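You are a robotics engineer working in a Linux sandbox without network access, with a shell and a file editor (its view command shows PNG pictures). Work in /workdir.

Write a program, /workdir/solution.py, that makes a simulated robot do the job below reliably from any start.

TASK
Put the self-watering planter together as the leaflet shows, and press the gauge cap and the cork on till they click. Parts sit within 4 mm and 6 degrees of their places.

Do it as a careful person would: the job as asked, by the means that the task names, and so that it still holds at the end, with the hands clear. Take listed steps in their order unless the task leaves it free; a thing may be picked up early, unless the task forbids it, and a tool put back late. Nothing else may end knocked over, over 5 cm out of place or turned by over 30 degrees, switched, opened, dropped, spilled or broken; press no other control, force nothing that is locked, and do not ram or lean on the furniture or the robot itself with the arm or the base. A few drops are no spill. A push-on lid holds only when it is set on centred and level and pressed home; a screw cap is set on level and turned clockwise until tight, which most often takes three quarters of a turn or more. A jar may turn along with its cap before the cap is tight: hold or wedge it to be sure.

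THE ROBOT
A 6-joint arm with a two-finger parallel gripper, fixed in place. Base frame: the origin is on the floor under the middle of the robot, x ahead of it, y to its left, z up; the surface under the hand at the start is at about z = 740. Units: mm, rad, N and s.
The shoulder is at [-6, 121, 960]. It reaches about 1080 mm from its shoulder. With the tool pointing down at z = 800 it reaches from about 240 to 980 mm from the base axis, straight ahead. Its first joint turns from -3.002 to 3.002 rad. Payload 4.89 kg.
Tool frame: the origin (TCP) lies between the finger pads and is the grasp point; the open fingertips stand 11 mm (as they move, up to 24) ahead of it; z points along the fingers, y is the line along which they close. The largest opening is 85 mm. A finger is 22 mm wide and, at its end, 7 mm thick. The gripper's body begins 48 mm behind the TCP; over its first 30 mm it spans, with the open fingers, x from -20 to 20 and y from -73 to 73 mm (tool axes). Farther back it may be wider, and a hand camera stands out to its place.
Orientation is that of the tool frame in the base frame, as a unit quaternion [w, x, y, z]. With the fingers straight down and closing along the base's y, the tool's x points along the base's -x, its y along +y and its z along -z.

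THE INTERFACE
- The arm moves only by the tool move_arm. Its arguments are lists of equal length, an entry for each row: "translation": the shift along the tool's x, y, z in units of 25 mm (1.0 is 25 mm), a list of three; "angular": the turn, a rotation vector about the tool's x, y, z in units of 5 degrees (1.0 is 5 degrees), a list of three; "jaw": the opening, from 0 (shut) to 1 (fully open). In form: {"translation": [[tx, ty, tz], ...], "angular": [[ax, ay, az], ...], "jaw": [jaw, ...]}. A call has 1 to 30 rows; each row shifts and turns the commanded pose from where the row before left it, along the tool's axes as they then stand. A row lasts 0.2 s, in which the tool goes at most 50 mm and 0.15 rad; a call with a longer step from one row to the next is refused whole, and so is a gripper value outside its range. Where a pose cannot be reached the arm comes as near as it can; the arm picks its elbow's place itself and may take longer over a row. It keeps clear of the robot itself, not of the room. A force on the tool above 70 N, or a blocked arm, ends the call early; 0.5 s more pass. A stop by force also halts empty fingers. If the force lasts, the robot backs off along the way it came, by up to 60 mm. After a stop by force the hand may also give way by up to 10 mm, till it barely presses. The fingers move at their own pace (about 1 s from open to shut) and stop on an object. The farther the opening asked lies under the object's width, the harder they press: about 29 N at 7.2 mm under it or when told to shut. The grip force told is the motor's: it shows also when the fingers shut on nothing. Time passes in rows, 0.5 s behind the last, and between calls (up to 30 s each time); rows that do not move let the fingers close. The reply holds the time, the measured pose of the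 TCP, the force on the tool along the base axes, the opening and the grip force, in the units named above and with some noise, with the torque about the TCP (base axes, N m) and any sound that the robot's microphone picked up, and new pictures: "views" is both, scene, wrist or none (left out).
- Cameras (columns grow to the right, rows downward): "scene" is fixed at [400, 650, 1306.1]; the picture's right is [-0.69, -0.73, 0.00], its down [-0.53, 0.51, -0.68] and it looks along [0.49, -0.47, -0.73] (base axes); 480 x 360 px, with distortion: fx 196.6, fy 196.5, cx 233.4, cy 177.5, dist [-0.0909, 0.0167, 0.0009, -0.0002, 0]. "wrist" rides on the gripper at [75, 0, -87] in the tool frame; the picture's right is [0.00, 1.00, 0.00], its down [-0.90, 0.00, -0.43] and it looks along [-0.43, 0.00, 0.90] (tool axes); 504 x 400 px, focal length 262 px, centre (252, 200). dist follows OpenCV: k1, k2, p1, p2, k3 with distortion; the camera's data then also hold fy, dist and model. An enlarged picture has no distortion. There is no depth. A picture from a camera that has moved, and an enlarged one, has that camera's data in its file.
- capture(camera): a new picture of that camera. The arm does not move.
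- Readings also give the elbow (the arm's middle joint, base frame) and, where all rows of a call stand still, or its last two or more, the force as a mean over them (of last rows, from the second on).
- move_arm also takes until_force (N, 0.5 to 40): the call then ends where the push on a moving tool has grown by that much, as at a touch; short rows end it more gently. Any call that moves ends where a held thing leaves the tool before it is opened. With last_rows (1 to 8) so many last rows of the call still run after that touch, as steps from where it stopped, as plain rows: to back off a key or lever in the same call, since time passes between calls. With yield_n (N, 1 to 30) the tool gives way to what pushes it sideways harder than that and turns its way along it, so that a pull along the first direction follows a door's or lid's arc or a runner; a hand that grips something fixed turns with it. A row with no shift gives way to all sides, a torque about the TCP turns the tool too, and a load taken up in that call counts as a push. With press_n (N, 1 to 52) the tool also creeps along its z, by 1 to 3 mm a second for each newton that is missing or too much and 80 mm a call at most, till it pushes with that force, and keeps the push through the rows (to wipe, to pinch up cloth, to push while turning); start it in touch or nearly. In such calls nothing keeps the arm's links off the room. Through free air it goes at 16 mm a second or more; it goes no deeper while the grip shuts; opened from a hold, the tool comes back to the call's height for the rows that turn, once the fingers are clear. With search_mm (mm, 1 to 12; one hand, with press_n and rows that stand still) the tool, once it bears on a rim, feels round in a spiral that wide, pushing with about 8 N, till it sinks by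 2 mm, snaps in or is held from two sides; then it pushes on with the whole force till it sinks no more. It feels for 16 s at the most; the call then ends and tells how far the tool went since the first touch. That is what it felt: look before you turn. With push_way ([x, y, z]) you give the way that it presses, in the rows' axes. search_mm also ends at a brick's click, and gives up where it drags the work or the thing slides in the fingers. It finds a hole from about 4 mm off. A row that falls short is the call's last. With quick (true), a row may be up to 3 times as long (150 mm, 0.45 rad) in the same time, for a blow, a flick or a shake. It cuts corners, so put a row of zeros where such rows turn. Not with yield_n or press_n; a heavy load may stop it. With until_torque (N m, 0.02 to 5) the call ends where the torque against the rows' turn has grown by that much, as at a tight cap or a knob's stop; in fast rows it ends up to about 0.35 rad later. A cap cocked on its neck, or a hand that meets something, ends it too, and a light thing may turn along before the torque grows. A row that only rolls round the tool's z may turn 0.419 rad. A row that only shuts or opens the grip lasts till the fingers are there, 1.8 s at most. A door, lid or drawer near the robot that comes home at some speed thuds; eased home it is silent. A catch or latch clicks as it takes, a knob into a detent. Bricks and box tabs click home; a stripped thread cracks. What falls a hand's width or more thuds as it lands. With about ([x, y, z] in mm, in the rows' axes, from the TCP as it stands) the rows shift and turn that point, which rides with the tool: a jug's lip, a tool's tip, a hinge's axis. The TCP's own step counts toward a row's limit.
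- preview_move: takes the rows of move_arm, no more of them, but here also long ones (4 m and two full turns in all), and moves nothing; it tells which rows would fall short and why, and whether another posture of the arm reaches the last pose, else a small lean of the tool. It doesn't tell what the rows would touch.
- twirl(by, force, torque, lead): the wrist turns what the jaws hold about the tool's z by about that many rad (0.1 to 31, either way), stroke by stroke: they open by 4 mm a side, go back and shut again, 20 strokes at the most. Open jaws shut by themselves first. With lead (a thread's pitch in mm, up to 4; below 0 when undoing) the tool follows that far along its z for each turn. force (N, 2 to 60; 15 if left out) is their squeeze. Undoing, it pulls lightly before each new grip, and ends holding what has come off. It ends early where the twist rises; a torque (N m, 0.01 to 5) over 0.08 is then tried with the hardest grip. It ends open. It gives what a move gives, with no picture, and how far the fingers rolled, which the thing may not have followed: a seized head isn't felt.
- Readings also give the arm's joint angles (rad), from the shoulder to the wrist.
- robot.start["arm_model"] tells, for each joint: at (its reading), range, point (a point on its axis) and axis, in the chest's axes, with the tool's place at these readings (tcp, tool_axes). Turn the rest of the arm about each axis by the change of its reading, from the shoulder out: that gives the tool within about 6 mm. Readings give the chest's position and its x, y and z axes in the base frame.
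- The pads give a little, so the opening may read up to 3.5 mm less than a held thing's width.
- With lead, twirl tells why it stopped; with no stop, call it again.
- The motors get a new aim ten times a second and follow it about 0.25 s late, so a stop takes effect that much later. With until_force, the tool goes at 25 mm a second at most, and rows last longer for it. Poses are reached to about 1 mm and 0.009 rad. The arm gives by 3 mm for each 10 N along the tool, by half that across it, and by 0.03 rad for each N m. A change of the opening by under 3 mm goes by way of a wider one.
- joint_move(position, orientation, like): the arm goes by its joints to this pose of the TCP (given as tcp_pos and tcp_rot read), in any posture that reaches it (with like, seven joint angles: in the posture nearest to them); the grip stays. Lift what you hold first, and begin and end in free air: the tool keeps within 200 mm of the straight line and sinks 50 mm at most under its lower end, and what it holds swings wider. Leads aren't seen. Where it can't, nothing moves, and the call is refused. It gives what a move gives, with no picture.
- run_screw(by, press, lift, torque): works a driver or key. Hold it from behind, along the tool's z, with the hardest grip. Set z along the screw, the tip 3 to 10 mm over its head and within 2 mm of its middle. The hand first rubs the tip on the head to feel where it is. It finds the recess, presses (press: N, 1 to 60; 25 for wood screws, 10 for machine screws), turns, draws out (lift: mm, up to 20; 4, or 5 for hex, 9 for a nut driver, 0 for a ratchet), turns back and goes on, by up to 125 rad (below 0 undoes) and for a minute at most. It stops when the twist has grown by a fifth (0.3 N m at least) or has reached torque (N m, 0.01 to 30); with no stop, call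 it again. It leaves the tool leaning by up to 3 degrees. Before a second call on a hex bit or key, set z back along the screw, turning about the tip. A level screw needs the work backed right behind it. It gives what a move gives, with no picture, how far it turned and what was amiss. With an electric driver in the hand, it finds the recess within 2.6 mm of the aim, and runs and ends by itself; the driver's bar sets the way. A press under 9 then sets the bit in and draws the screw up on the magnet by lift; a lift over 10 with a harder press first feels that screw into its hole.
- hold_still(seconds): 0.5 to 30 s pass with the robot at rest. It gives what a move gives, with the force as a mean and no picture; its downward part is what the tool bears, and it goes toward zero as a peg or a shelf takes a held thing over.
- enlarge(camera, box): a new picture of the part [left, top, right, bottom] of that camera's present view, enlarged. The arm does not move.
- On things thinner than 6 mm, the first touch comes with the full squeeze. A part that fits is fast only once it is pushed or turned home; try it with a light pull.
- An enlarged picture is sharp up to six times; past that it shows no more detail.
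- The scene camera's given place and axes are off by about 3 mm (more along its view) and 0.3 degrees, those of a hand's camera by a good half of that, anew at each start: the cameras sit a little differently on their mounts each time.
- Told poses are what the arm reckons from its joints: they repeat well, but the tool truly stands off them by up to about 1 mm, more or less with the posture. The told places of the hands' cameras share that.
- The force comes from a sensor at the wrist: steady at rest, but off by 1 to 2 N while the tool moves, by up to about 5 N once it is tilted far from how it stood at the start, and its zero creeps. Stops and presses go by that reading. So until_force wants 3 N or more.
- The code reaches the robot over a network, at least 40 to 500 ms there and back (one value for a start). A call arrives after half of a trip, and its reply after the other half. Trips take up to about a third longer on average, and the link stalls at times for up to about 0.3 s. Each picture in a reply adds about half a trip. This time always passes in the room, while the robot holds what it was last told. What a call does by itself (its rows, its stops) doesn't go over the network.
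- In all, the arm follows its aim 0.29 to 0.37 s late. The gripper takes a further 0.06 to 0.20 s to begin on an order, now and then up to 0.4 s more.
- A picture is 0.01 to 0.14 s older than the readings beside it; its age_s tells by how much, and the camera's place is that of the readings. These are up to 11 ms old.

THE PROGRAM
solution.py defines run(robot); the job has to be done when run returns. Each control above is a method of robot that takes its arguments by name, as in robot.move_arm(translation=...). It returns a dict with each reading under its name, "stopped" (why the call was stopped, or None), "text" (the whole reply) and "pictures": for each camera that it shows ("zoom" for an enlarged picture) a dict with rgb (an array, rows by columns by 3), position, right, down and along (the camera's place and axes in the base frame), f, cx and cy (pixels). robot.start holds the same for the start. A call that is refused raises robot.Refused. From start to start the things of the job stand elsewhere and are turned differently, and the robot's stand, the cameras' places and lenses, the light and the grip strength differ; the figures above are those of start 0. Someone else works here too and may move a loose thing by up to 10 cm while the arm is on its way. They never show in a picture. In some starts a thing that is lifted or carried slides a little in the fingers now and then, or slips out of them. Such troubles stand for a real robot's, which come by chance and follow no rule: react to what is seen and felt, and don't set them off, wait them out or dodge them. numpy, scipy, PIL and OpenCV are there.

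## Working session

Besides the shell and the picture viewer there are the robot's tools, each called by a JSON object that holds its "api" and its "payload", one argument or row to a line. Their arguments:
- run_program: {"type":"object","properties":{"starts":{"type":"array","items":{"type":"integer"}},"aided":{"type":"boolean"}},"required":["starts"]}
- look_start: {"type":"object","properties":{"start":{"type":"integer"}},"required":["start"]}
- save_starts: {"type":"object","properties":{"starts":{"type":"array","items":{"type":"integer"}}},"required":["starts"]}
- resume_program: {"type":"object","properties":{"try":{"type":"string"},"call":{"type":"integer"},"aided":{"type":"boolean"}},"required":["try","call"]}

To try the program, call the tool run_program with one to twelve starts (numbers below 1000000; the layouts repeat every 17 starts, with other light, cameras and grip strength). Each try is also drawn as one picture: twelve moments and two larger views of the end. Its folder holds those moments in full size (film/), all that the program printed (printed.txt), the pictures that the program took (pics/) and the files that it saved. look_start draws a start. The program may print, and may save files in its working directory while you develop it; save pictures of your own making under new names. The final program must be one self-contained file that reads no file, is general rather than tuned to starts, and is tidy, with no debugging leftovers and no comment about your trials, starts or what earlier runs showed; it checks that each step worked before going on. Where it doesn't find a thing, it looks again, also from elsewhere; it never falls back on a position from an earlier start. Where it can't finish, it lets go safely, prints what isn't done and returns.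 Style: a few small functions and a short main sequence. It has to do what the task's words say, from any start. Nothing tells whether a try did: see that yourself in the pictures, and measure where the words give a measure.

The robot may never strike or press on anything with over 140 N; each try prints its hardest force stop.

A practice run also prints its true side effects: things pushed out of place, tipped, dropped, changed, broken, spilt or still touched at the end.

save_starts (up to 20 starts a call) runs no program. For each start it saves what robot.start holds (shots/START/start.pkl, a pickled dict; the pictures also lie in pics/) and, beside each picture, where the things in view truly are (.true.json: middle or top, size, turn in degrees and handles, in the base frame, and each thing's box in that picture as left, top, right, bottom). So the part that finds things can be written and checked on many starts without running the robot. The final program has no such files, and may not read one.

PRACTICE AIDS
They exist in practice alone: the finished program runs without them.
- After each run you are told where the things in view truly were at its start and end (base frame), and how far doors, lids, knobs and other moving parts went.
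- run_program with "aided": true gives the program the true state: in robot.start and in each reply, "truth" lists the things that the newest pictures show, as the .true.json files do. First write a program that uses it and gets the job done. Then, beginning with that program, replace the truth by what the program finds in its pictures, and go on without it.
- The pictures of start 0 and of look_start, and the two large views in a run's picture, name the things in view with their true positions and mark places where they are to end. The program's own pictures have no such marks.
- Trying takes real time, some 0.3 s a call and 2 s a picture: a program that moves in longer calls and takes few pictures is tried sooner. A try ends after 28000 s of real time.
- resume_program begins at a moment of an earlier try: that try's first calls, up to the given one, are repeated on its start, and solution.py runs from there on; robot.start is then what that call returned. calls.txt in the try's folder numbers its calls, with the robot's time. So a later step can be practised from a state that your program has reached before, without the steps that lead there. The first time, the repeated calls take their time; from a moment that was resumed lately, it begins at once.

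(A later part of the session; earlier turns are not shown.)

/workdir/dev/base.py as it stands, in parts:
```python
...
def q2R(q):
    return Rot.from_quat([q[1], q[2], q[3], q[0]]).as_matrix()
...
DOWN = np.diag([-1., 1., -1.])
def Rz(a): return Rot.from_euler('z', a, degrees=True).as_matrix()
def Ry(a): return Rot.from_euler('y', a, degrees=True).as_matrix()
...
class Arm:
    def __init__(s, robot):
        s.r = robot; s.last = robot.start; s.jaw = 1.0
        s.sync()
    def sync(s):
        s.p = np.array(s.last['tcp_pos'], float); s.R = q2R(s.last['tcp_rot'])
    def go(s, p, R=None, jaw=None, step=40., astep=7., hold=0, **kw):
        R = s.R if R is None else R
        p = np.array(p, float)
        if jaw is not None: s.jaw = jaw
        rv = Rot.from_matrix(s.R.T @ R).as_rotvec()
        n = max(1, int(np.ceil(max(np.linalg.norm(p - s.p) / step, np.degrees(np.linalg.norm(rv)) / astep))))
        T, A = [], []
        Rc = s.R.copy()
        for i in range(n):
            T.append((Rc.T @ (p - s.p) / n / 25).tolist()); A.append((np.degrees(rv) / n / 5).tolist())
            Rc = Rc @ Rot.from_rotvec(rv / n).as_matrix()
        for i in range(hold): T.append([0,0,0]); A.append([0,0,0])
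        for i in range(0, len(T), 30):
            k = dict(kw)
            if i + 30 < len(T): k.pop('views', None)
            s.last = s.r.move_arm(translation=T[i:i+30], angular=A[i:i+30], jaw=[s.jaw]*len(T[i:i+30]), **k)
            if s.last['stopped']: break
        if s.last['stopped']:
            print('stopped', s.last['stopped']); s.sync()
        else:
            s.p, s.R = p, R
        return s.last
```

{"api": "run_program", "payload": {
  "starts": [3]
}}

```text
start 3: the program ran to its end; ended at 5 s after 4 calls; force stops 0; side effects: none; picture: runs/002_start3/film.png
truly, at the start (base frame, mm): clay wick middle [579.0, 605.0, 758.0], turned -129.0 degrees; bamboo cover middle [443.0, 367.0, 758.0], turned -26.0 degrees; green potted succulent middle [715.0, -51.0, 795.0], turned -95.0 degrees; orange potted succulent middle [526.0, 105.0, 782.0], turned 76.0 degrees; blue potted succulent middle [623.0, 8.0, 789.0], turned 66.0 degrees; gauge tube middle [581.0, -73.0, 788.0], turned -161.0 degrees; red float middle [792.0, -63.0, 803.0], turned -104.0 degrees; gauge cap middle [792.0, 679.0, 765.0], turned 44.0 degrees; filler cork middle [732.0, 564.0, 755.0], turned 141.0 degrees; gauge holder middle [800.0, -32.0, 758.0], turned -104.0 degrees
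truly, at the end (base frame, mm): clay wick middle [579.0, 605.0, 758.0], turned -129.0 degrees; bamboo cover middle [443.0, 367.0, 758.0], turned -26.0 degrees; green potted succulent middle [715.0, -51.0, 795.0], turned -95.0 degrees; orange potted succulent middle [526.0, 105.0, 782.0], turned 76.0 degrees; blue potted succulent middle [623.0, 8.0, 789.0], turned 66.0 degrees; gauge tube middle [581.0, -73.0, 788.0], turned -161.0 degrees; red float middle [792.0, -63.0, 803.0], turned -104.0 degrees; gauge cap middle [792.0, 679.0, 765.0], turned 44.0 degrees; filler cork middle [732.0, 564.0, 755.0], turned 141.0 degrees; ceramic trough middle [720.0, 250.0, 777.0], turned -90.0 degrees; planter leaflet middle [951.0, 339.0, 873.0], turned -104.0 degrees
3.24 times; it has an f, cx and cy of its own
clock: 3.0
tcp_pos: [559.2, 330.4, 1100.1]
tcp_rot: [0.259, -0.001, 0.966, -0.001]
wrist_force: [-1.0, -0.2, 2.1]
torque: [0.02, 0.06, 0.01]
width: 85.2
grip_force: 0.1
joint angles: [0.447, 0.052, 0.0, 1.833, 2.365, 1.789, 0.393]
elbow: [77.0, 15.8, 1384.0]
joints allow a turn about the tool's z of: [2.618, -3.316]
chest position: [-0.1, 0.2, 959.9]
chest axes: [[1.0, 0.0001, 0.0], [-0.0001, 1.0, 0.0], [0.0, 0.0, 1.0]]
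clock: 4.6
tcp_pos: [659.6, 329.2, 1049.1]
tcp_rot: [0.258, -0.001, 0.966, 0.001]
wrist_force: [-1.5, -0.1, 2.1]
torque: [-0.02, 0.03, -0.01]
width: 85.2
grip_force: 0.1
joint angles: [0.368, 0.281, 0.0, 1.702, 2.477, 1.751, 0.321]
elbow: [166.9, 48.9, 1367.8]
joints allow a turn about the tool's z of: [2.618, -3.316]
chest position: [-0.1, 0.1, 959.9]
chest axes: [[1.0, 0.0, 0.0], [0.0, 1.0, 0.0], [0.0, 0.0, 1.0]]
2.00 times; it has an f, cx and cy of its own
{'position': array([ 550.7,  328.8, 1085.9]), 'right': array([-0.001 ,  1.    ,  0.0016]), 'down': array([ 5.655e-01, -7.000e-04,  8.248e-01]), 'along': array([ 0.8248,  0.0018, -0.5655]), 'f': 523.7, 'cx': 252.0, 'cy': 200.0, 'age_s': 0.089, 'rgb': (400, 504, 3)}
```

```bash
cd /workdir; ls -R runs/002_start3; cat runs/002_start3/calls.txt | cut -c1-300
```

```text
runs/002_start3:
calls.txt
film
film.png
pics
printed.txt
solution.py

runs/002_start3/film:
00_0s.png
01_0s.png
02_3s.png
03_3s.png
04_3s.png
05_3s.png
06_5s.png
07_5s.png
08_5s.png
09_5s.png
10_5s.png
11_5s.png

runs/002_start3/pics:
000_scene.json
000_scene.png
000_wrist.json
000_wrist.png
001_zoom.json
001_zoom.png
002_scene.json
002_scene.png
002_wrist.json
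002_wrist.png
003_scene.json
003_scene.png
003_wrist.json
003_wrist.png
004_zoom.json
004_zoom.png
1 0.1 s enlarge
2 3.0 s move_arm
3 4.6 s move_arm
4 4.9 s enlarge
```

View /workdir/runs/002_start3/film.png

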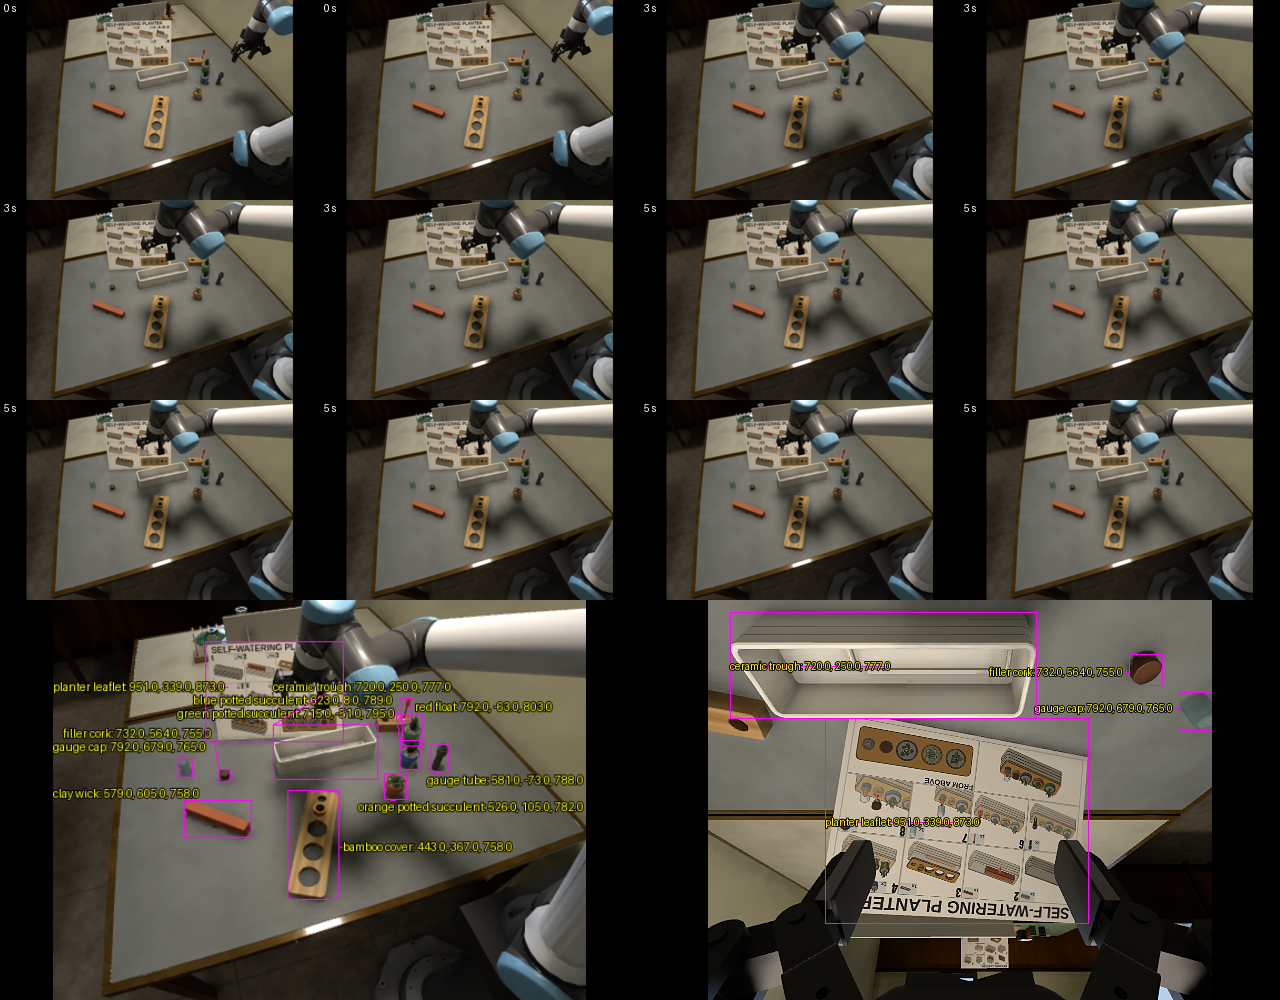

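```bash
cd /workdir; cat dev/base.py > solution.py; cat >> solution.py <<'E'
def run(robot):
    a = Arm(robot)
    r = a.go([660, 360, 1050], Ry(-42) @ DOWN, views='wrist')
    for j in range(3):
        for i in range(3):
            x0 = 105 + i*92; y0 = 60 + j*72
            r = robot.enlarge(camera='wrist', box=[x0, y0, x0+92, y0+73])
E
```

```text
(no output)
```

{"api": "run_program", "payload": {
  "starts": [3]
}}

```text
start 3: the program ran to its end; ended at 5 s after 10 calls; force stops 0; side effects: none; picture: runs/003_start3/film.png
truly, at the start (base frame, mm): clay wick middle [579.0, 605.0, 758.0], turned -129.0 degrees; bamboo cover middle [443.0, 367.0, 758.0], turned -26.0 degrees; green potted succulent middle [715.0, -51.0, 795.0], turned -95.0 degrees; orange potted succulent middle [526.0, 105.0, 782.0], turned 76.0 degrees; blue potted succulent middle [623.0, 8.0, 789.0], turned 66.0 degrees; gauge tube middle [581.0, -73.0, 788.0], turned -161.0 degrees; red float middle [792.0, -63.0, 803.0], turned -104.0 degrees; gauge cap middle [792.0, 679.0, 765.0], turned 44.0 degrees; filler cork middle [732.0, 564.0, 755.0], turned 141.0 degrees; gauge holder middle [800.0, -32.0, 758.0], turned -104.0 degrees
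truly, at the end (base frame, mm): clay wick middle [579.0, 605.0, 758.0], turned -129.0 degrees; bamboo cover middle [443.0, 367.0, 758.0], turned -26.0 degrees; green potted succulent middle [715.0, -51.0, 795.0], turned -95.0 degrees; orange potted succulent middle [526.0, 105.0, 782.0], turned 76.0 degrees; blue potted succulent middle [623.0, 8.0, 789.0], turned 66.0 degrees; gauge tube middle [581.0, -73.0, 788.0], turned -161.0 degrees; red float middle [792.0, -63.0, 803.0], turned -104.0 degrees; gauge cap middle [792.0, 679.0, 765.0], turned 44.0 degrees; filler cork middle [732.0, 564.0, 755.0], turned 141.0 degrees; ceramic trough middle [720.0, 250.0, 777.0], turned -90.0 degrees; planter leaflet middle [951.0, 339.0, 873.0], turned -104.0 degrees
```

```bash
cd /workdir; ls runs/003_start3/pics; python3 -c "
import cv2,numpy as np
ims=[cv2.imread(f'runs/003_start3/pics/{i:03d}_zoom.png') for i in range(2,11)]
m=np.vstack([np.hstack(ims[j*3:j*3+3]) for j in range(3)])
cv2.imwrite('dev/leaf.png',m[::-1,::-1])
"
```

```text
000_scene.json
000_scene.png
000_wrist.json
000_wrist.png
001_wrist.json
001_wrist.png
002_zoom.json
002_zoom.png
003_zoom.json
003_zoom.png
004_zoom.json
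004_zoom.png
005_zoom.json
005_zoom.png
006_zoom.json
006_zoom.png
007_zoom.json
007_zoom.png
008_zoom.json
008_zoom.png
009_zoom.json
009_zoom.png
010_zoom.json
010_zoom.png
```

View /workdir/dev/leaf.png

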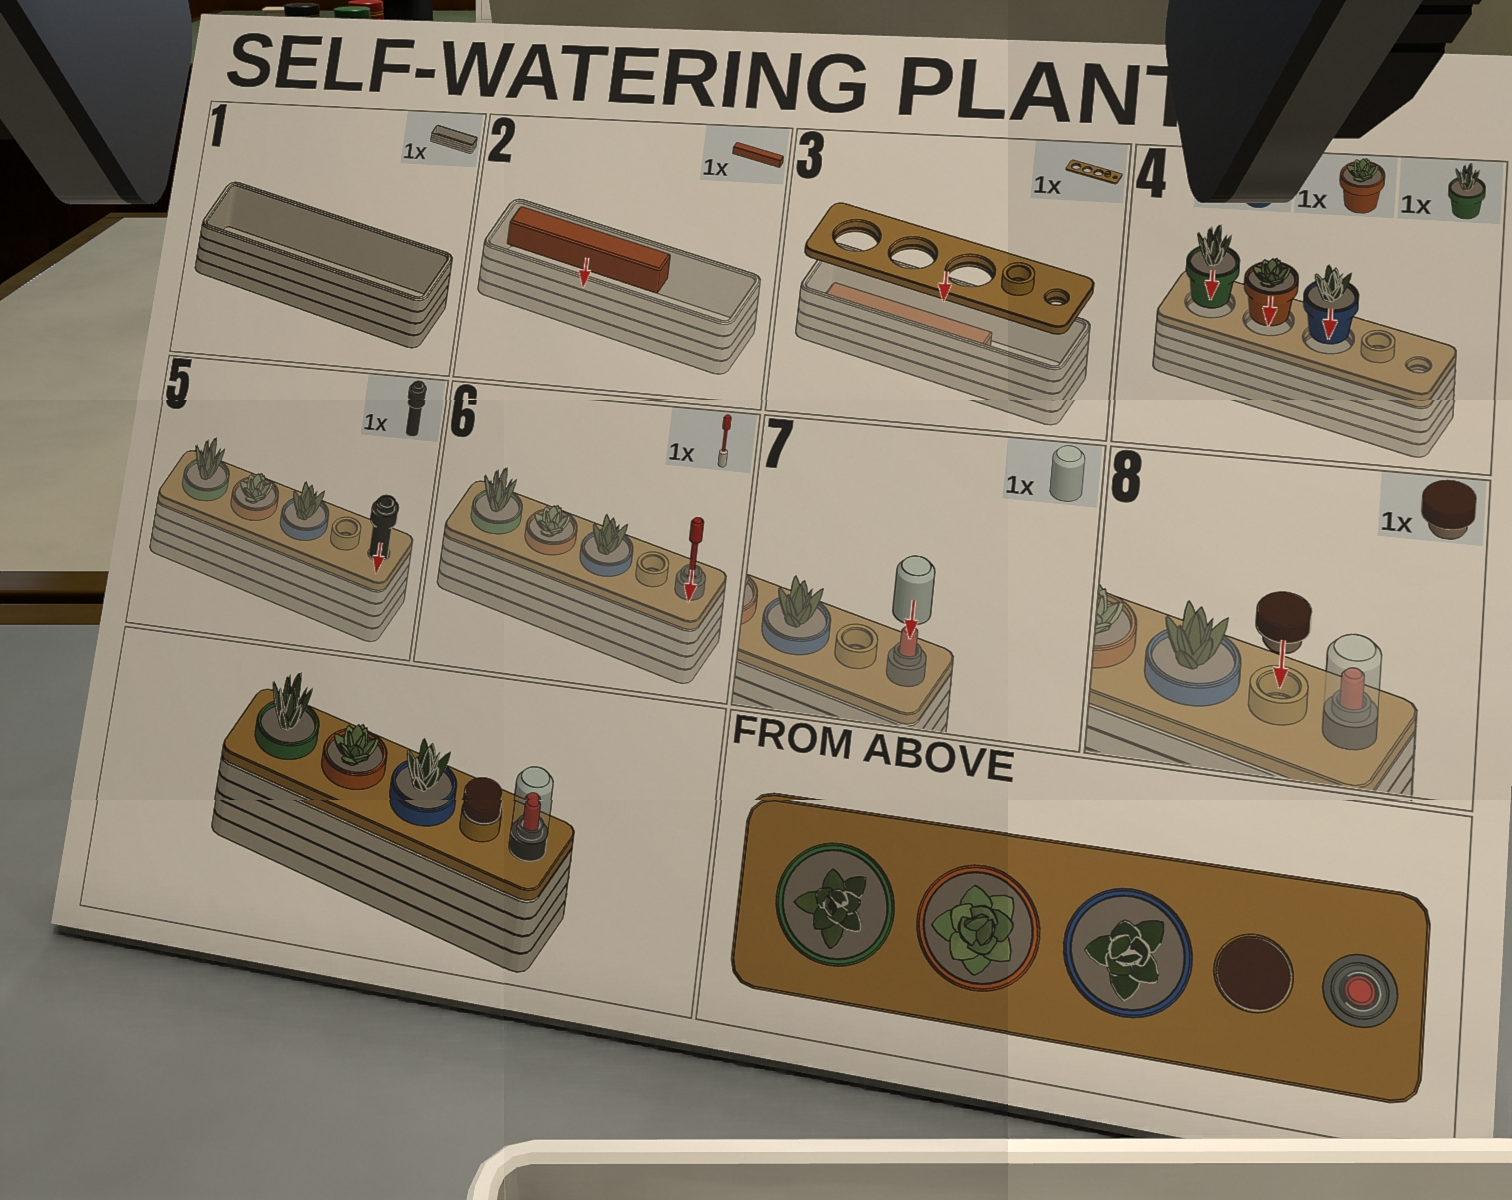

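```bash
cd /workdir; cat >> dev/base.py <<'E'

CAM_T = np.array([75., 0, -87])
def cam_pose(target, dist, az, el):
    """tool pose so that the wrist camera looks at target from dist; el = angle from vertical, az = heading of the view"""
    tilt = el - 25.4
    R = Rz(az) @ Ry(-tilt) @ DOWN
    along = R @ np.array([-0.429, 0, 0.903])
    c = np.array(target) - along * dist
    return c - R @ CAM_T, R
def proj(pic, P):
    d = np.atleast_2d(P) - pic['position']
    z = d @ pic['along']
    return np.stack([pic['cx'] + pic['f'] * (d @ pic['right']) / z, pic['cy'] + pic['f'] * (d @ pic['down']) / z], -1)
def zoom_at(robot, pic, P, k):
    u, v = proj(pic, P)[0]
    w, h = 252 / k, 200 / k
    u = np.clip(u, w, 504 - w); v = np.clip(v, h, 400 - h)
    return robot.enlarge(camera='wrist', box=[int(u - w), int(v - h), int(u + w), int(v + h)])
E
cat dev/base.py > solution.py; cat >> solution.py <<'E'
import json
def run(robot):
    a = Arm(robot)
    print(json.dumps(robot.start['truth'])[:3000])
    p, R = cam_pose([720, 250, 760], 300, 0, 0)
    r = a.go(p, R, views='wrist'); pic = r['pictures']['wrist']
    print(json.dumps(r['truth'])[:3000])
    zoom_at(robot, pic, [720, 170, 760], 3)
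    zoom_at(robot, pic, [720, 330, 760], 3)
    p, R = cam_pose([720, 250, 760], 330, 0, 25)
    r = a.go(p, R, views='wrist'); pic = r['pictures']['wrist']
    zoom_at(robot, pic, [720, 170, 760], 3)
    zoom_at(robot, pic, [720, 330, 760], 3)
    for P, k in (([443, 367, 750], 1.5), ([579, 605, 758], 2.5), ([732, 564, 755], 6), ([792, 679, 765], 6), ([526,105,782], 5), ([581,-73,788], 5), ([800,-32,790], 3.5)):
        p, R = cam_pose(P, 330, 0, 60 if P[0] > 500 else 50)
        a.go([p[0], p[1], 1000], R)
        r = a.go(p, R, views='wrist'); pic = r['pictures']['wrist']
        print(p, r['tcp_pos'])
        zoom_at(robot, pic, P, k)
        a.go([p[0], p[1], 1000], R)
E
```

```text
(no output)
```

{"api": "run_program", "payload": {
  "starts": [3],
  "aided": true
}}

```text
start 3: the program ran to its end; ended at 43 s after 34 calls; force stops 0; side effects: none; picture: runs/004_start3/film.png
truly, at the start (base frame, mm): clay wick middle [579.0, 605.0, 758.0], turned -129.0 degrees; bamboo cover middle [443.0, 367.0, 758.0], turned -26.0 degrees; green potted succulent middle [715.0, -51.0, 795.0], turned -95.0 degrees; orange potted succulent middle [526.0, 105.0, 782.0], turned 76.0 degrees; blue potted succulent middle [623.0, 8.0, 789.0], turned 66.0 degrees; gauge tube middle [581.0, -73.0, 788.0], turned -161.0 degrees; red float middle [792.0, -63.0, 803.0], turned -104.0 degrees; gauge cap middle [792.0, 679.0, 765.0], turned 44.0 degrees; filler cork middle [732.0, 564.0, 755.0], turned 141.0 degrees; gauge holder middle [800.0, -32.0, 758.0], turned -104.0 degrees
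truly, at the end (base frame, mm): clay wick middle [579.0, 605.0, 758.0], turned -129.0 degrees; bamboo cover middle [443.0, 367.0, 758.0], turned -26.0 degrees; green potted succulent middle [715.0, -51.0, 795.0], turned -95.0 degrees; orange potted succulent middle [526.0, 105.0, 782.0], turned 76.0 degrees; blue potted succulent middle [623.0, 8.0, 789.0], turned 66.0 degrees; gauge tube middle [581.0, -73.0, 788.0], turned -161.0 degrees; red float middle [792.0, -63.0, 803.0], turned -104.0 degrees; gauge cap middle [792.0, 679.0, 765.0], turned 44.0 degrees; filler cork middle [732.0, 564.0, 755.0], turned 141.0 degrees; gauge holder middle [800.0, -32.0, 758.0], turned -104.0 degrees; ceramic trough middle [720.0, 250.0, 777.0], turned -90.0 degrees
: 0, "foot_top_z": [740.0, 791.0]}, {"name": "filler cork", "centre": [732.0, 564.0, 755.0], "size": [32.0, 32.0, 29.0], "yaw": 141.0, "tilt": 0, "foot_top_z": [740.0, 769.0]}, {"name": "gauge holder", "centre": [800.0, -32.0, 758.0], "size": [120.0, 49.0, 36.0], "yaw": -104.0, "tilt": 0, "foot_top_z": [740.0, 776.0]}]
[{"name": "clay wick", "centre": [579.0, 605.0, 758.0], "size": [190.0, 30.0, 37.0], "yaw": -129.0, "tilt": 0, "foot_top_z": [740.0, 777.0]}, {"name": "bamboo cover", "centre": [443.0, 367.0, 758.0], "size": [310.0, 90.0, 36.0], "yaw": -26.0, "tilt": 0, "foot_top_z": [740.0, 776.0]}, {"name": "green potted succulent", "centre": [715.0, -51.0, 795.0], "size": [57.0, 57.0, 110.0], "yaw": -95.0, "tilt": 0, "foot_top_z": [740.0, 850.0]}, {"name": "orange potted succulent", "centre": [526.0, 105.0, 782.0], "size": [57.0, 57.0, 83.0], "yaw": 76.0, "tilt": 0, "foot_top_z": [740.0, 823.0]}, {"name": "blue potted succulent", "centre": [623.0, 8.0, 789.0], "size": [57.0, 57.0, 99.0], "yaw": 66.0, "tilt": 0, "foot_top_z":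 [740.0, 839.0]}, {"name": "gauge tube", "centre": [581.0, -73.0, 788.0], "size": [31.0, 29.0, 96.0], "yaw": -161.0, "tilt": 0, "foot_top_z": [740.0, 836.0]}, {"name": "red float", "centre": [792.0, -63.0, 803.0], "size": [14.0, 14.0, 114.0], "yaw": -104.0, "tilt": 0, "foot_top_z": [746.0, 860.0]}, {"name": "gauge cap", "centre": [792.0, 679.0, 765.0], "size": [31.0, 31.0, 51.0], "yaw": 44.0, "tilt": 0, "foot_top_z": [740.0, 791.0]}, {"name": "filler cork", "centre": [732.0, 564.0, 755.0], "size": [32.0, 32.0, 29.0], "yaw": 141.0, "tilt": 0, "foot_top_z": [740.0, 769.0]}, {"name": "ceramic trough", "centre": [720.0, 250.0, 777.0], "size": [310.0, 90.0, 75.0], "yaw": -90.0, "tilt": 0, "foot_top_z": [740.0, 815.0]}, {"name": "planter leaflet", "centre": [951.0, 339.0, 873.0], "size": [420.0, 193.0, 265.0], "yaw": -104.0, "tilt": 0, "foot_top_z": [740.0, 1005.0]}, {"name": "gauge holder", "centre": [800.0, -32.0, 758.0], "size": [120.0, 49.0, 36.0], "yaw": -104.0, "tilt": 0, "foot_top_z": [740.0, 776.0]}]
[294.64106786 367.         914.12791431] [294.6, 366.7, 913.6]
[404.39446018 605.         893.87218429] [404.3, 604.9, 893.4]
[557.39446018 564.         890.87218429] [556.6, 563.6, 890.5]
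[617.39446018 679.         900.87218429] [616.7, 679.0, 900.6]
[351.39446018 105.         917.87218429] [351.4, 104.6, 966.8]
[406.39446018 -73.         923.87218429] [405.4, -73.7, 972.6]
[625.39446018 -32.         925.87218429] [624.8, -33.1, 974.9]
```

```bash
cd /workdir; cat > dev/mont.py <<'E'
import sys, cv2, numpy as np, glob, os
def mont(files, out, cols=3, flip=False, scale=1):
    ims=[]
    for f in files:
        im=cv2.imread(f)
        if flip: im=im[::-1,::-1].copy()
        c=np.zeros((400,504,3),np.uint8)
        if im.shape[0]>400 or im.shape[1]>504:
            s=min(400/im.shape[0],504/im.shape[1]); im=cv2.resize(im,None,fx=s,fy=s,interpolation=cv2.INTER_AREA)
        c[:im.shape[0],:im.shape[1]]=im
        cv2.putText(c,'/'.join(f.split('/')[-3:]).replace('pics/','').replace('.png',''),(3,14),0,0.45,(0,255,255),1)
        ims.append(c)
    while len(ims)%cols: ims.append(ims[0]*0)
    m=np.vstack([np.hstack(ims[i:i+cols]) for i in range(0,len(ims),cols)])
    if scale!=1: m=cv2.resize(m,None,fx=scale,fy=scale,interpolation=cv2.INTER_AREA)
    cv2.imwrite(out,m)
if __name__=='__main__':
    a=sys.argv[1:]
    flip='-f' in a
    if flip: a.remove('-f')
    cols=3;sc=1
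    if '-c' in a: i=a.index('-c'); cols=int(a[i+1]); del a[i:i+2]
    if '-s' in a: i=a.index('-s'); sc=float(a[i+1]); del a[i:i+2]
    mont(a[1:],a[0],cols,flip,sc)
E
ls runs/004_start3/pics/*.png | tr '\n' ' '; F=($(ls runs/004_start3/pics/*.png | tail -n +3)); python3 dev/mont.py -f dev/m1.png ${F[@]:0:6}; python3 dev/mont.py -f dev/m2.png $(ls runs/004_start3/pics/*zoom.png | tail -7)
```

```text
runs/004_start3/pics/000_scene.png runs/004_start3/pics/000_wrist.png runs/004_start3/pics/001_wrist.png runs/004_start3/pics/002_zoom.png runs/004_start3/pics/003_zoom.png runs/004_start3/pics/004_wrist.png runs/004_start3/pics/006_zoom.png runs/004_start3/pics/007_zoom.png runs/004_start3/pics/009_wrist.png runs/004_start3/pics/010_zoom.png runs/004_start3/pics/014_wrist.png runs/004_start3/pics/015_zoom.png runs/004_start3/pics/019_wrist.png runs/004_start3/pics/020_zoom.png runs/004_start3/pics/024_wrist.png runs/004_start3/pics/025_zoom.png runs/004_start3/pics/029_wrist.png runs/004_start3/pics/030_zoom.png runs/004_start3/pics/033_wrist.png runs/004_start3/pics/035_zoom.png runs/004_start3/pics/038_wrist.png runs/004_start3/pics/039_zoom.png 
```

View /workdir/dev/m1.png

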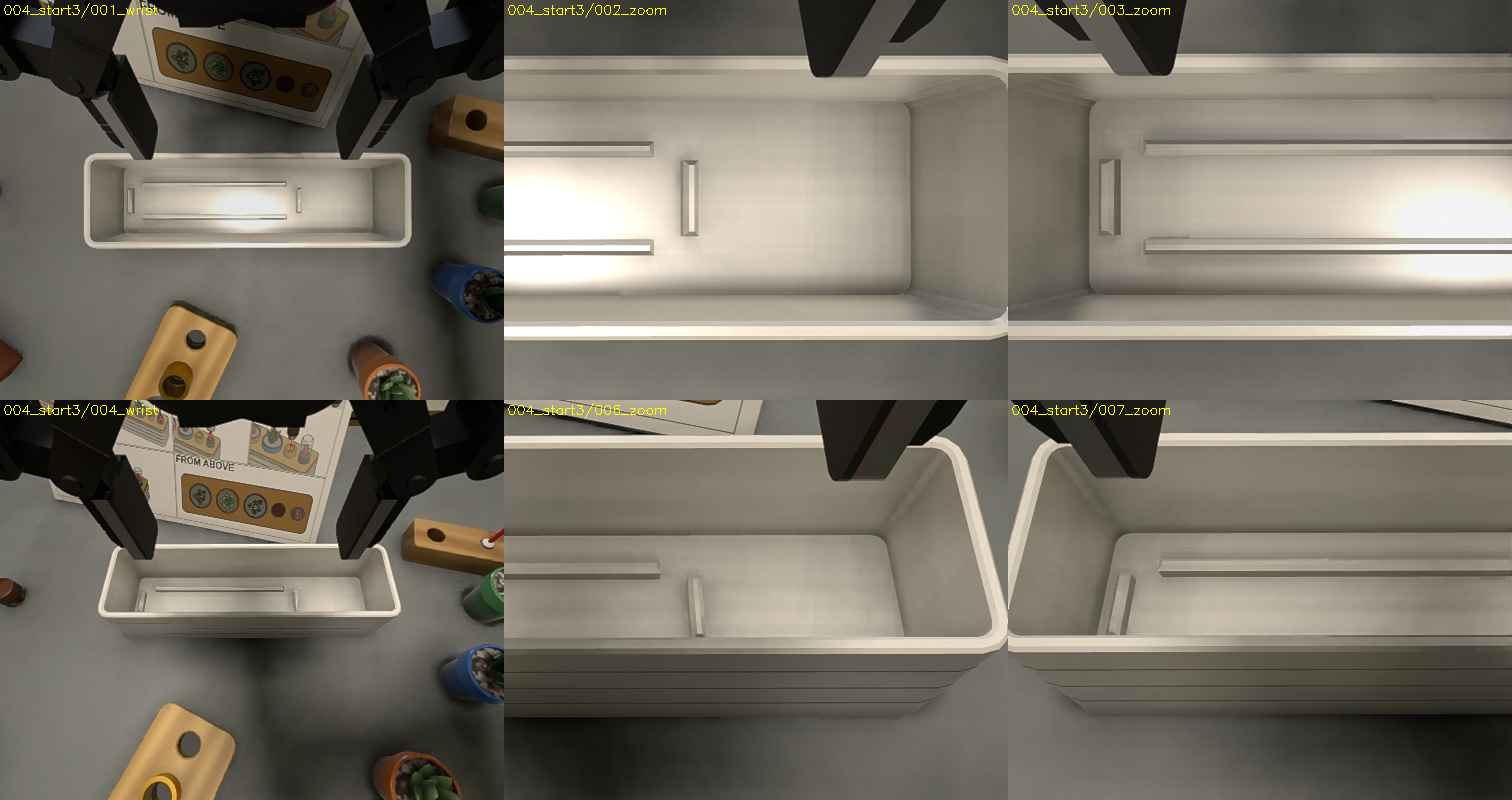

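View /workdir/dev/m2.png

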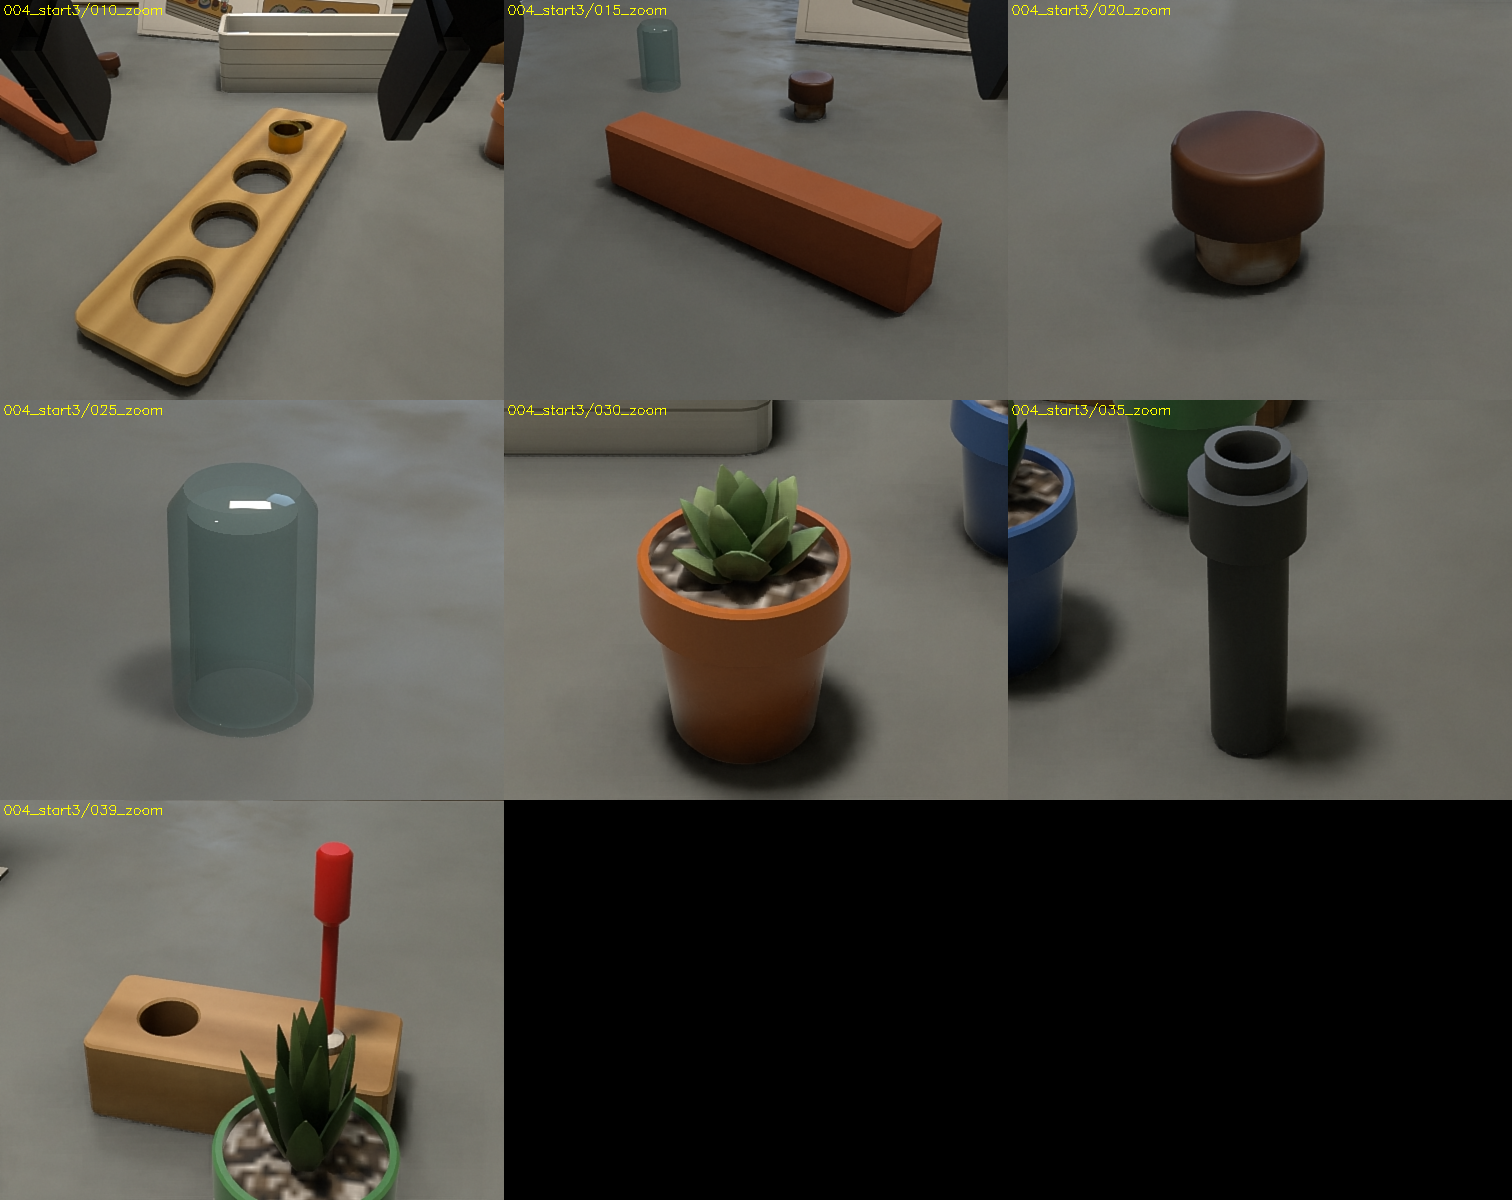

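```bash
cd /workdir; python3 - <<'E'
s=open('dev/base.py').read()
s=s.replace("        R = s.R if R is None else R\n","        s.sync()\n        R = s.R if R is None else R\n")
open('dev/base.py','w').write(s)
E
cat dev/base.py > solution.py; cat >> solution.py <<'E'
import pickle
def run(robot):
    a = Arm(robot); out = {}
    T = {t['name']: np.array(t['centre']) for t in robot.start['truth']}
    def view(name, P, dist, az, el, k, via=True):
        p, R = cam_pose(P, dist, az, el)
        if via:
            a.go([a.p[0], a.p[1], max(a.p[2], 980)])
            a.go([p[0], p[1], max(p[2], 980)], R)
        r = a.go(p, R, hold=3, views='wrist'); pic = r['pictures']['wrist']
        if np.linalg.norm(p - r['tcp_pos']) > 3: print(name, p, r['text'][:400])
        if k > 1:
            pic = zoom_at(robot, pic, P, k)['pictures']['zoom']
        out.setdefault(name, []).append(dict(pic, tcp=r['tcp_pos'], rot=r['tcp_rot']))
    for az in (-90, 0, 90):
        view('trough', [720, 250, 790], 330, az, 5, 1.0)
    view('trough', [720, 250, 790], 330, 0, 35, 1.5)
    for az in (-26, 64):
        view('cover', [443, 367, 758], 330, az, 0, 1.0 if az < 0 else 1.5)
    view('cover', [443, 367, 758], 330, 64, 62, 1.5)
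    c = np.array([443, 367, 758]) + Rz(-26) @ [100, 0, 0]
    view('cover', c, 250, 64, 0, 3.5)
    view('cover', c, 300, 64, 62, 4)
    view('cover', c, 300, -26, 62, 4)
    for n, k in (('clay wick', 2.2), ('filler cork', 6), ('gauge cap', 6), ('orange potted succulent', 4.5), ('gauge tube', 4), ('red float', 3.5), ('green potted succulent', 3.5)):
        az = 40 if T[n][1] > 300 else 0
        view(n, T[n], 250, az, 0 if n != 'gauge cap' else 35, k)
        view(n, T[n], 300, -30 if T[n][1] < 300 else az, 62, k)
    pickle.dump(out, open('views.pkl', 'wb'))
    a.go([a.p[0], a.p[1], 1050])
    g = []
    sc = robot.start['pictures']['scene']
    for az, jaw in ((-17, 1.0), (-17, 0.66), (-17, 0.35), (-17, 0.0), (73, 0.0)):
        r = a.go([560, 350, 1150], Rz(az) @ DOWN, jaw=jaw, hold=8)
        u, v = proj(sc, [560, 350, 1210])[0]
        z = robot.enlarge(camera='scene', box=[int(u - 80), max(0, int(v - 60)), int(u + 80), max(0, int(v - 60)) + 120])['pictures']['zoom']
        g.append(dict(z, tcp=r['tcp_pos'], rot=r['tcp_rot'], width=r['width']))
    pickle.dump(g, open('grip.pkl', 'wb'))
    print(robot.preview_move(translation=[[0, 25, 0]], angular=[[0, 0, 0]], jaw=[1]))
E
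```

```text
(no output)
```

{"api": "run_program", "payload": {
  "starts": [3],
  "aided": true
}}

```text
start 3: the program ran to its end; ended at 168 s after 104 calls; force stops 0; side effects: none; picture: runs/005_start3/film.png
truly, at the start (base frame, mm): clay wick middle [579.0, 605.0, 758.0], turned -129.0 degrees; bamboo cover middle [443.0, 367.0, 758.0], turned -26.0 degrees; green potted succulent middle [715.0, -51.0, 795.0], turned -95.0 degrees; orange potted succulent middle [526.0, 105.0, 782.0], turned 76.0 degrees; blue potted succulent middle [623.0, 8.0, 789.0], turned 66.0 degrees; gauge tube middle [581.0, -73.0, 788.0], turned -161.0 degrees; red float middle [792.0, -63.0, 803.0], turned -104.0 degrees; gauge cap middle [792.0, 679.0, 765.0], turned 44.0 degrees; filler cork middle [732.0, 564.0, 755.0], turned 141.0 degrees; gauge holder middle [800.0, -32.0, 758.0], turned -104.0 degrees
truly, at the end (base frame, mm): clay wick middle [579.0, 605.0, 758.0], turned -129.0 degrees; bamboo cover middle [443.0, 367.0, 758.0], turned -26.0 degrees; green potted succulent middle [715.0, -51.0, 795.0], turned -95.0 degrees; orange potted succulent middle [526.0, 105.0, 782.0], turned 76.0 degrees; blue potted succulent middle [623.0, 8.0, 789.0], turned 66.0 degrees; gauge tube middle [581.0, -73.0, 788.0], turned -161.0 degrees; red float middle [792.0, -63.0, 803.0], turned -104.0 degrees; gauge cap middle [792.0, 679.0, 765.0], turned 44.0 degrees; filler cork middle [732.0, 564.0, 755.0], turned 141.0 degrees; ceramic trough middle [720.0, 250.0, 777.0], turned -90.0 degrees
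clay wick [602.27410519 624.52929308 897.17092994] clock: 68.2
tcp_pos: [580.6, 599.2, 969.8]
tcp_rot: [-0.153, -0.282, 0.944, -0.075]
wrist_force: [0.1, 0.5, -0.6]
torque: [-0.11, 0.01, 0.08]
width: 85.2
grip_force: 0.1
joint angles: [0.691, 1.197, 0.0, 0.073, 0.929, 1.588, 0.115]
elbow: [360.1, 258.1, 1115.1]
out of reach, approached as far as the arm can: row 1 (row 1: joint 3 at its end (1 is at the shoulder); short by 20.0 mm and 0.035 rad)
j
filler cork [755.27410519 583.52929308 894.17092994] clock: 79.5
tcp_pos: [680.9, 562.9, 977.5]
tcp_rot: [-0.077, -0.341, 0.937, -0.027]
wrist_force: [0.5, 0.5, -0.3]
torque: [-0.09, 0.04, 0.03]
width: 85.2
grip_force: 0.0
joint angles: [0.581, 1.175, 0.0, 0.115, 1.126, 1.588, -0.117]
elbow: [384.0, 221.1, 1124.0]
out of reach, approached as far as the arm can: row 1 (row 1: joint 3 at its end (1 is at the shoulder); short by 36.0 mm and 0.087 rad)

{'stopped': None, 'text': 'every row is in reach', 'every row is in reach': '', 'truth': [{'name': 'clay wick', 'centre': [579.0, 605.0, 758.0], 'size': [190.0, 30.0, 37.0], 'yaw': -129.0, 'tilt': 0, 'foot_top_z': [740.0, 777.0]}, {'name': 'bamboo cover', 'centre': [443.0, 367.0, 758.0], 'size': [310.0, 90.0, 36.0], 'yaw': -26.0, 'tilt': 0, 'foot_top_z': [740.0, 776.0]}, {'name': 'green potted succulent', 'centre': [715.0, -51.0, 795.0], 'size': [57.0, 57.0, 110.0], 'yaw': -95.0, 'tilt': 0, 'foot_top_z': [740.0, 850.0]}, {'name': 'orange potted succulent', 'centre': [526.0, 105.0, 782.0], 'size': [57.0, 57.0, 83.0], 'yaw': 76.0, 'tilt': 0, 'foot_top_z': [740.0, 823.0]}, {'name': 'blue potted succulent', 'centre': [623.0, 8.0, 789.0], 'size': [57.0, 57.0, 99.0], 'yaw': 66.0, 'tilt': 0, 'foot_top_z': [740.0, 839.0]}, {'name': 'gauge tube', 'centre': [581.0, -73.0, 788.0], 'size': [31.0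, 29.0, 96.0], 'yaw': -161.0, 'tilt': 0, 'foot_top_z': [740.0, 836.0]}, {'name': 'red float', 'centre': [792.0, -63.0, 803.0], 'size': [14.0, 14.0, 114.0], 'yaw': -104.0, 'tilt': 0, 'foot_top_z': [746.0, 860.0]}, {'name': 'gauge cap', 'centre': [792.0, 679.0, 765.0], 'size': [31.0, 31.0, 51.0], 'yaw': 44.0, 'tilt': 0, 'foot_top_z': [740.0, 791.0]}, {'name': 'filler cork', 'centre': [732.0, 564.0, 755.0], 'size': [32.0, 32.0, 29.0], 'yaw': 141.0, 'tilt': 0, 'foot_top_z': [740.0, 769.0]}, {'name': 'ceramic trough', 'centre': [720.0, 250.0, 777.0], 'size': [310.0, 90.0, 75.0], 'yaw': -90.0, 'tilt': 0, 'foot_top_z': [740.0, 815.0]}], 'pictures': {}}
```

```bash
cd /workdir; cat > /tmp/a.py <<'E'
import pickle, numpy as np, cv2
exec(open('dev/base.py').read())
g=pickle.load(open('runs/005_start3/grip.pkl','rb'))
ims=[]
for p in g:
    im=cv2.resize(p['rgb'][:,:,::-1],None,fx=1,fy=1)
    im=np.clip((im/255.)**0.6*255,0,255).astype(np.uint8)
    R=q2R(p['rot']); 
    ax=1 if p is not g[-1] else 0
    for z in range(-160,41,20):
        pts=np.zeros((2,3)); pts[:,2]=z; pts[:,ax]=[-100,100]
        uv=proj(p,p['tcp']+pts@R.T).astype(int); cv2.line(im,tuple(uv[0]),tuple(uv[1]),(0,255,255) if z==0 else (0,160,0),1)
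    for y in range(-100,101,20):
        pts=np.zeros((2,3)); pts[:,2]=[-160,40]; pts[:,ax]=y
        uv=proj(p,p['tcp']+pts@R.T).astype(int); cv2.line(im,tuple(uv[0]),tuple(uv[1]),(0,255,255) if y==0 else (0,160,0),1)
    cv2.putText(im,str(p['width']),(5,20),0,0.6,(0,0,255),2)
    ims.append(im); print(im.shape,p['f'])
ims.append(ims[0]*0)
cv2.imwrite('dev/m1.png',np.vstack([np.hstack(ims[:3]),np.hstack(ims[3:])]))
v=pickle.load(open('runs/005_start3/views.pkl','rb'))
ims=[p['rgb'][::-1,::-1,::-1] for p in v['cover']]
cv2.imwrite('dev/m2.png',np.vstack([np.hstack(ims[:3]),np.hstack(ims[3:])]))
E
python3 /tmp/a.py
```

```text
(358, 480, 3) 796.0
(358, 480, 3) 796.0
(358, 480, 3) 796.0
(358, 480, 3) 796.0
(358, 480, 3) 796.0
```

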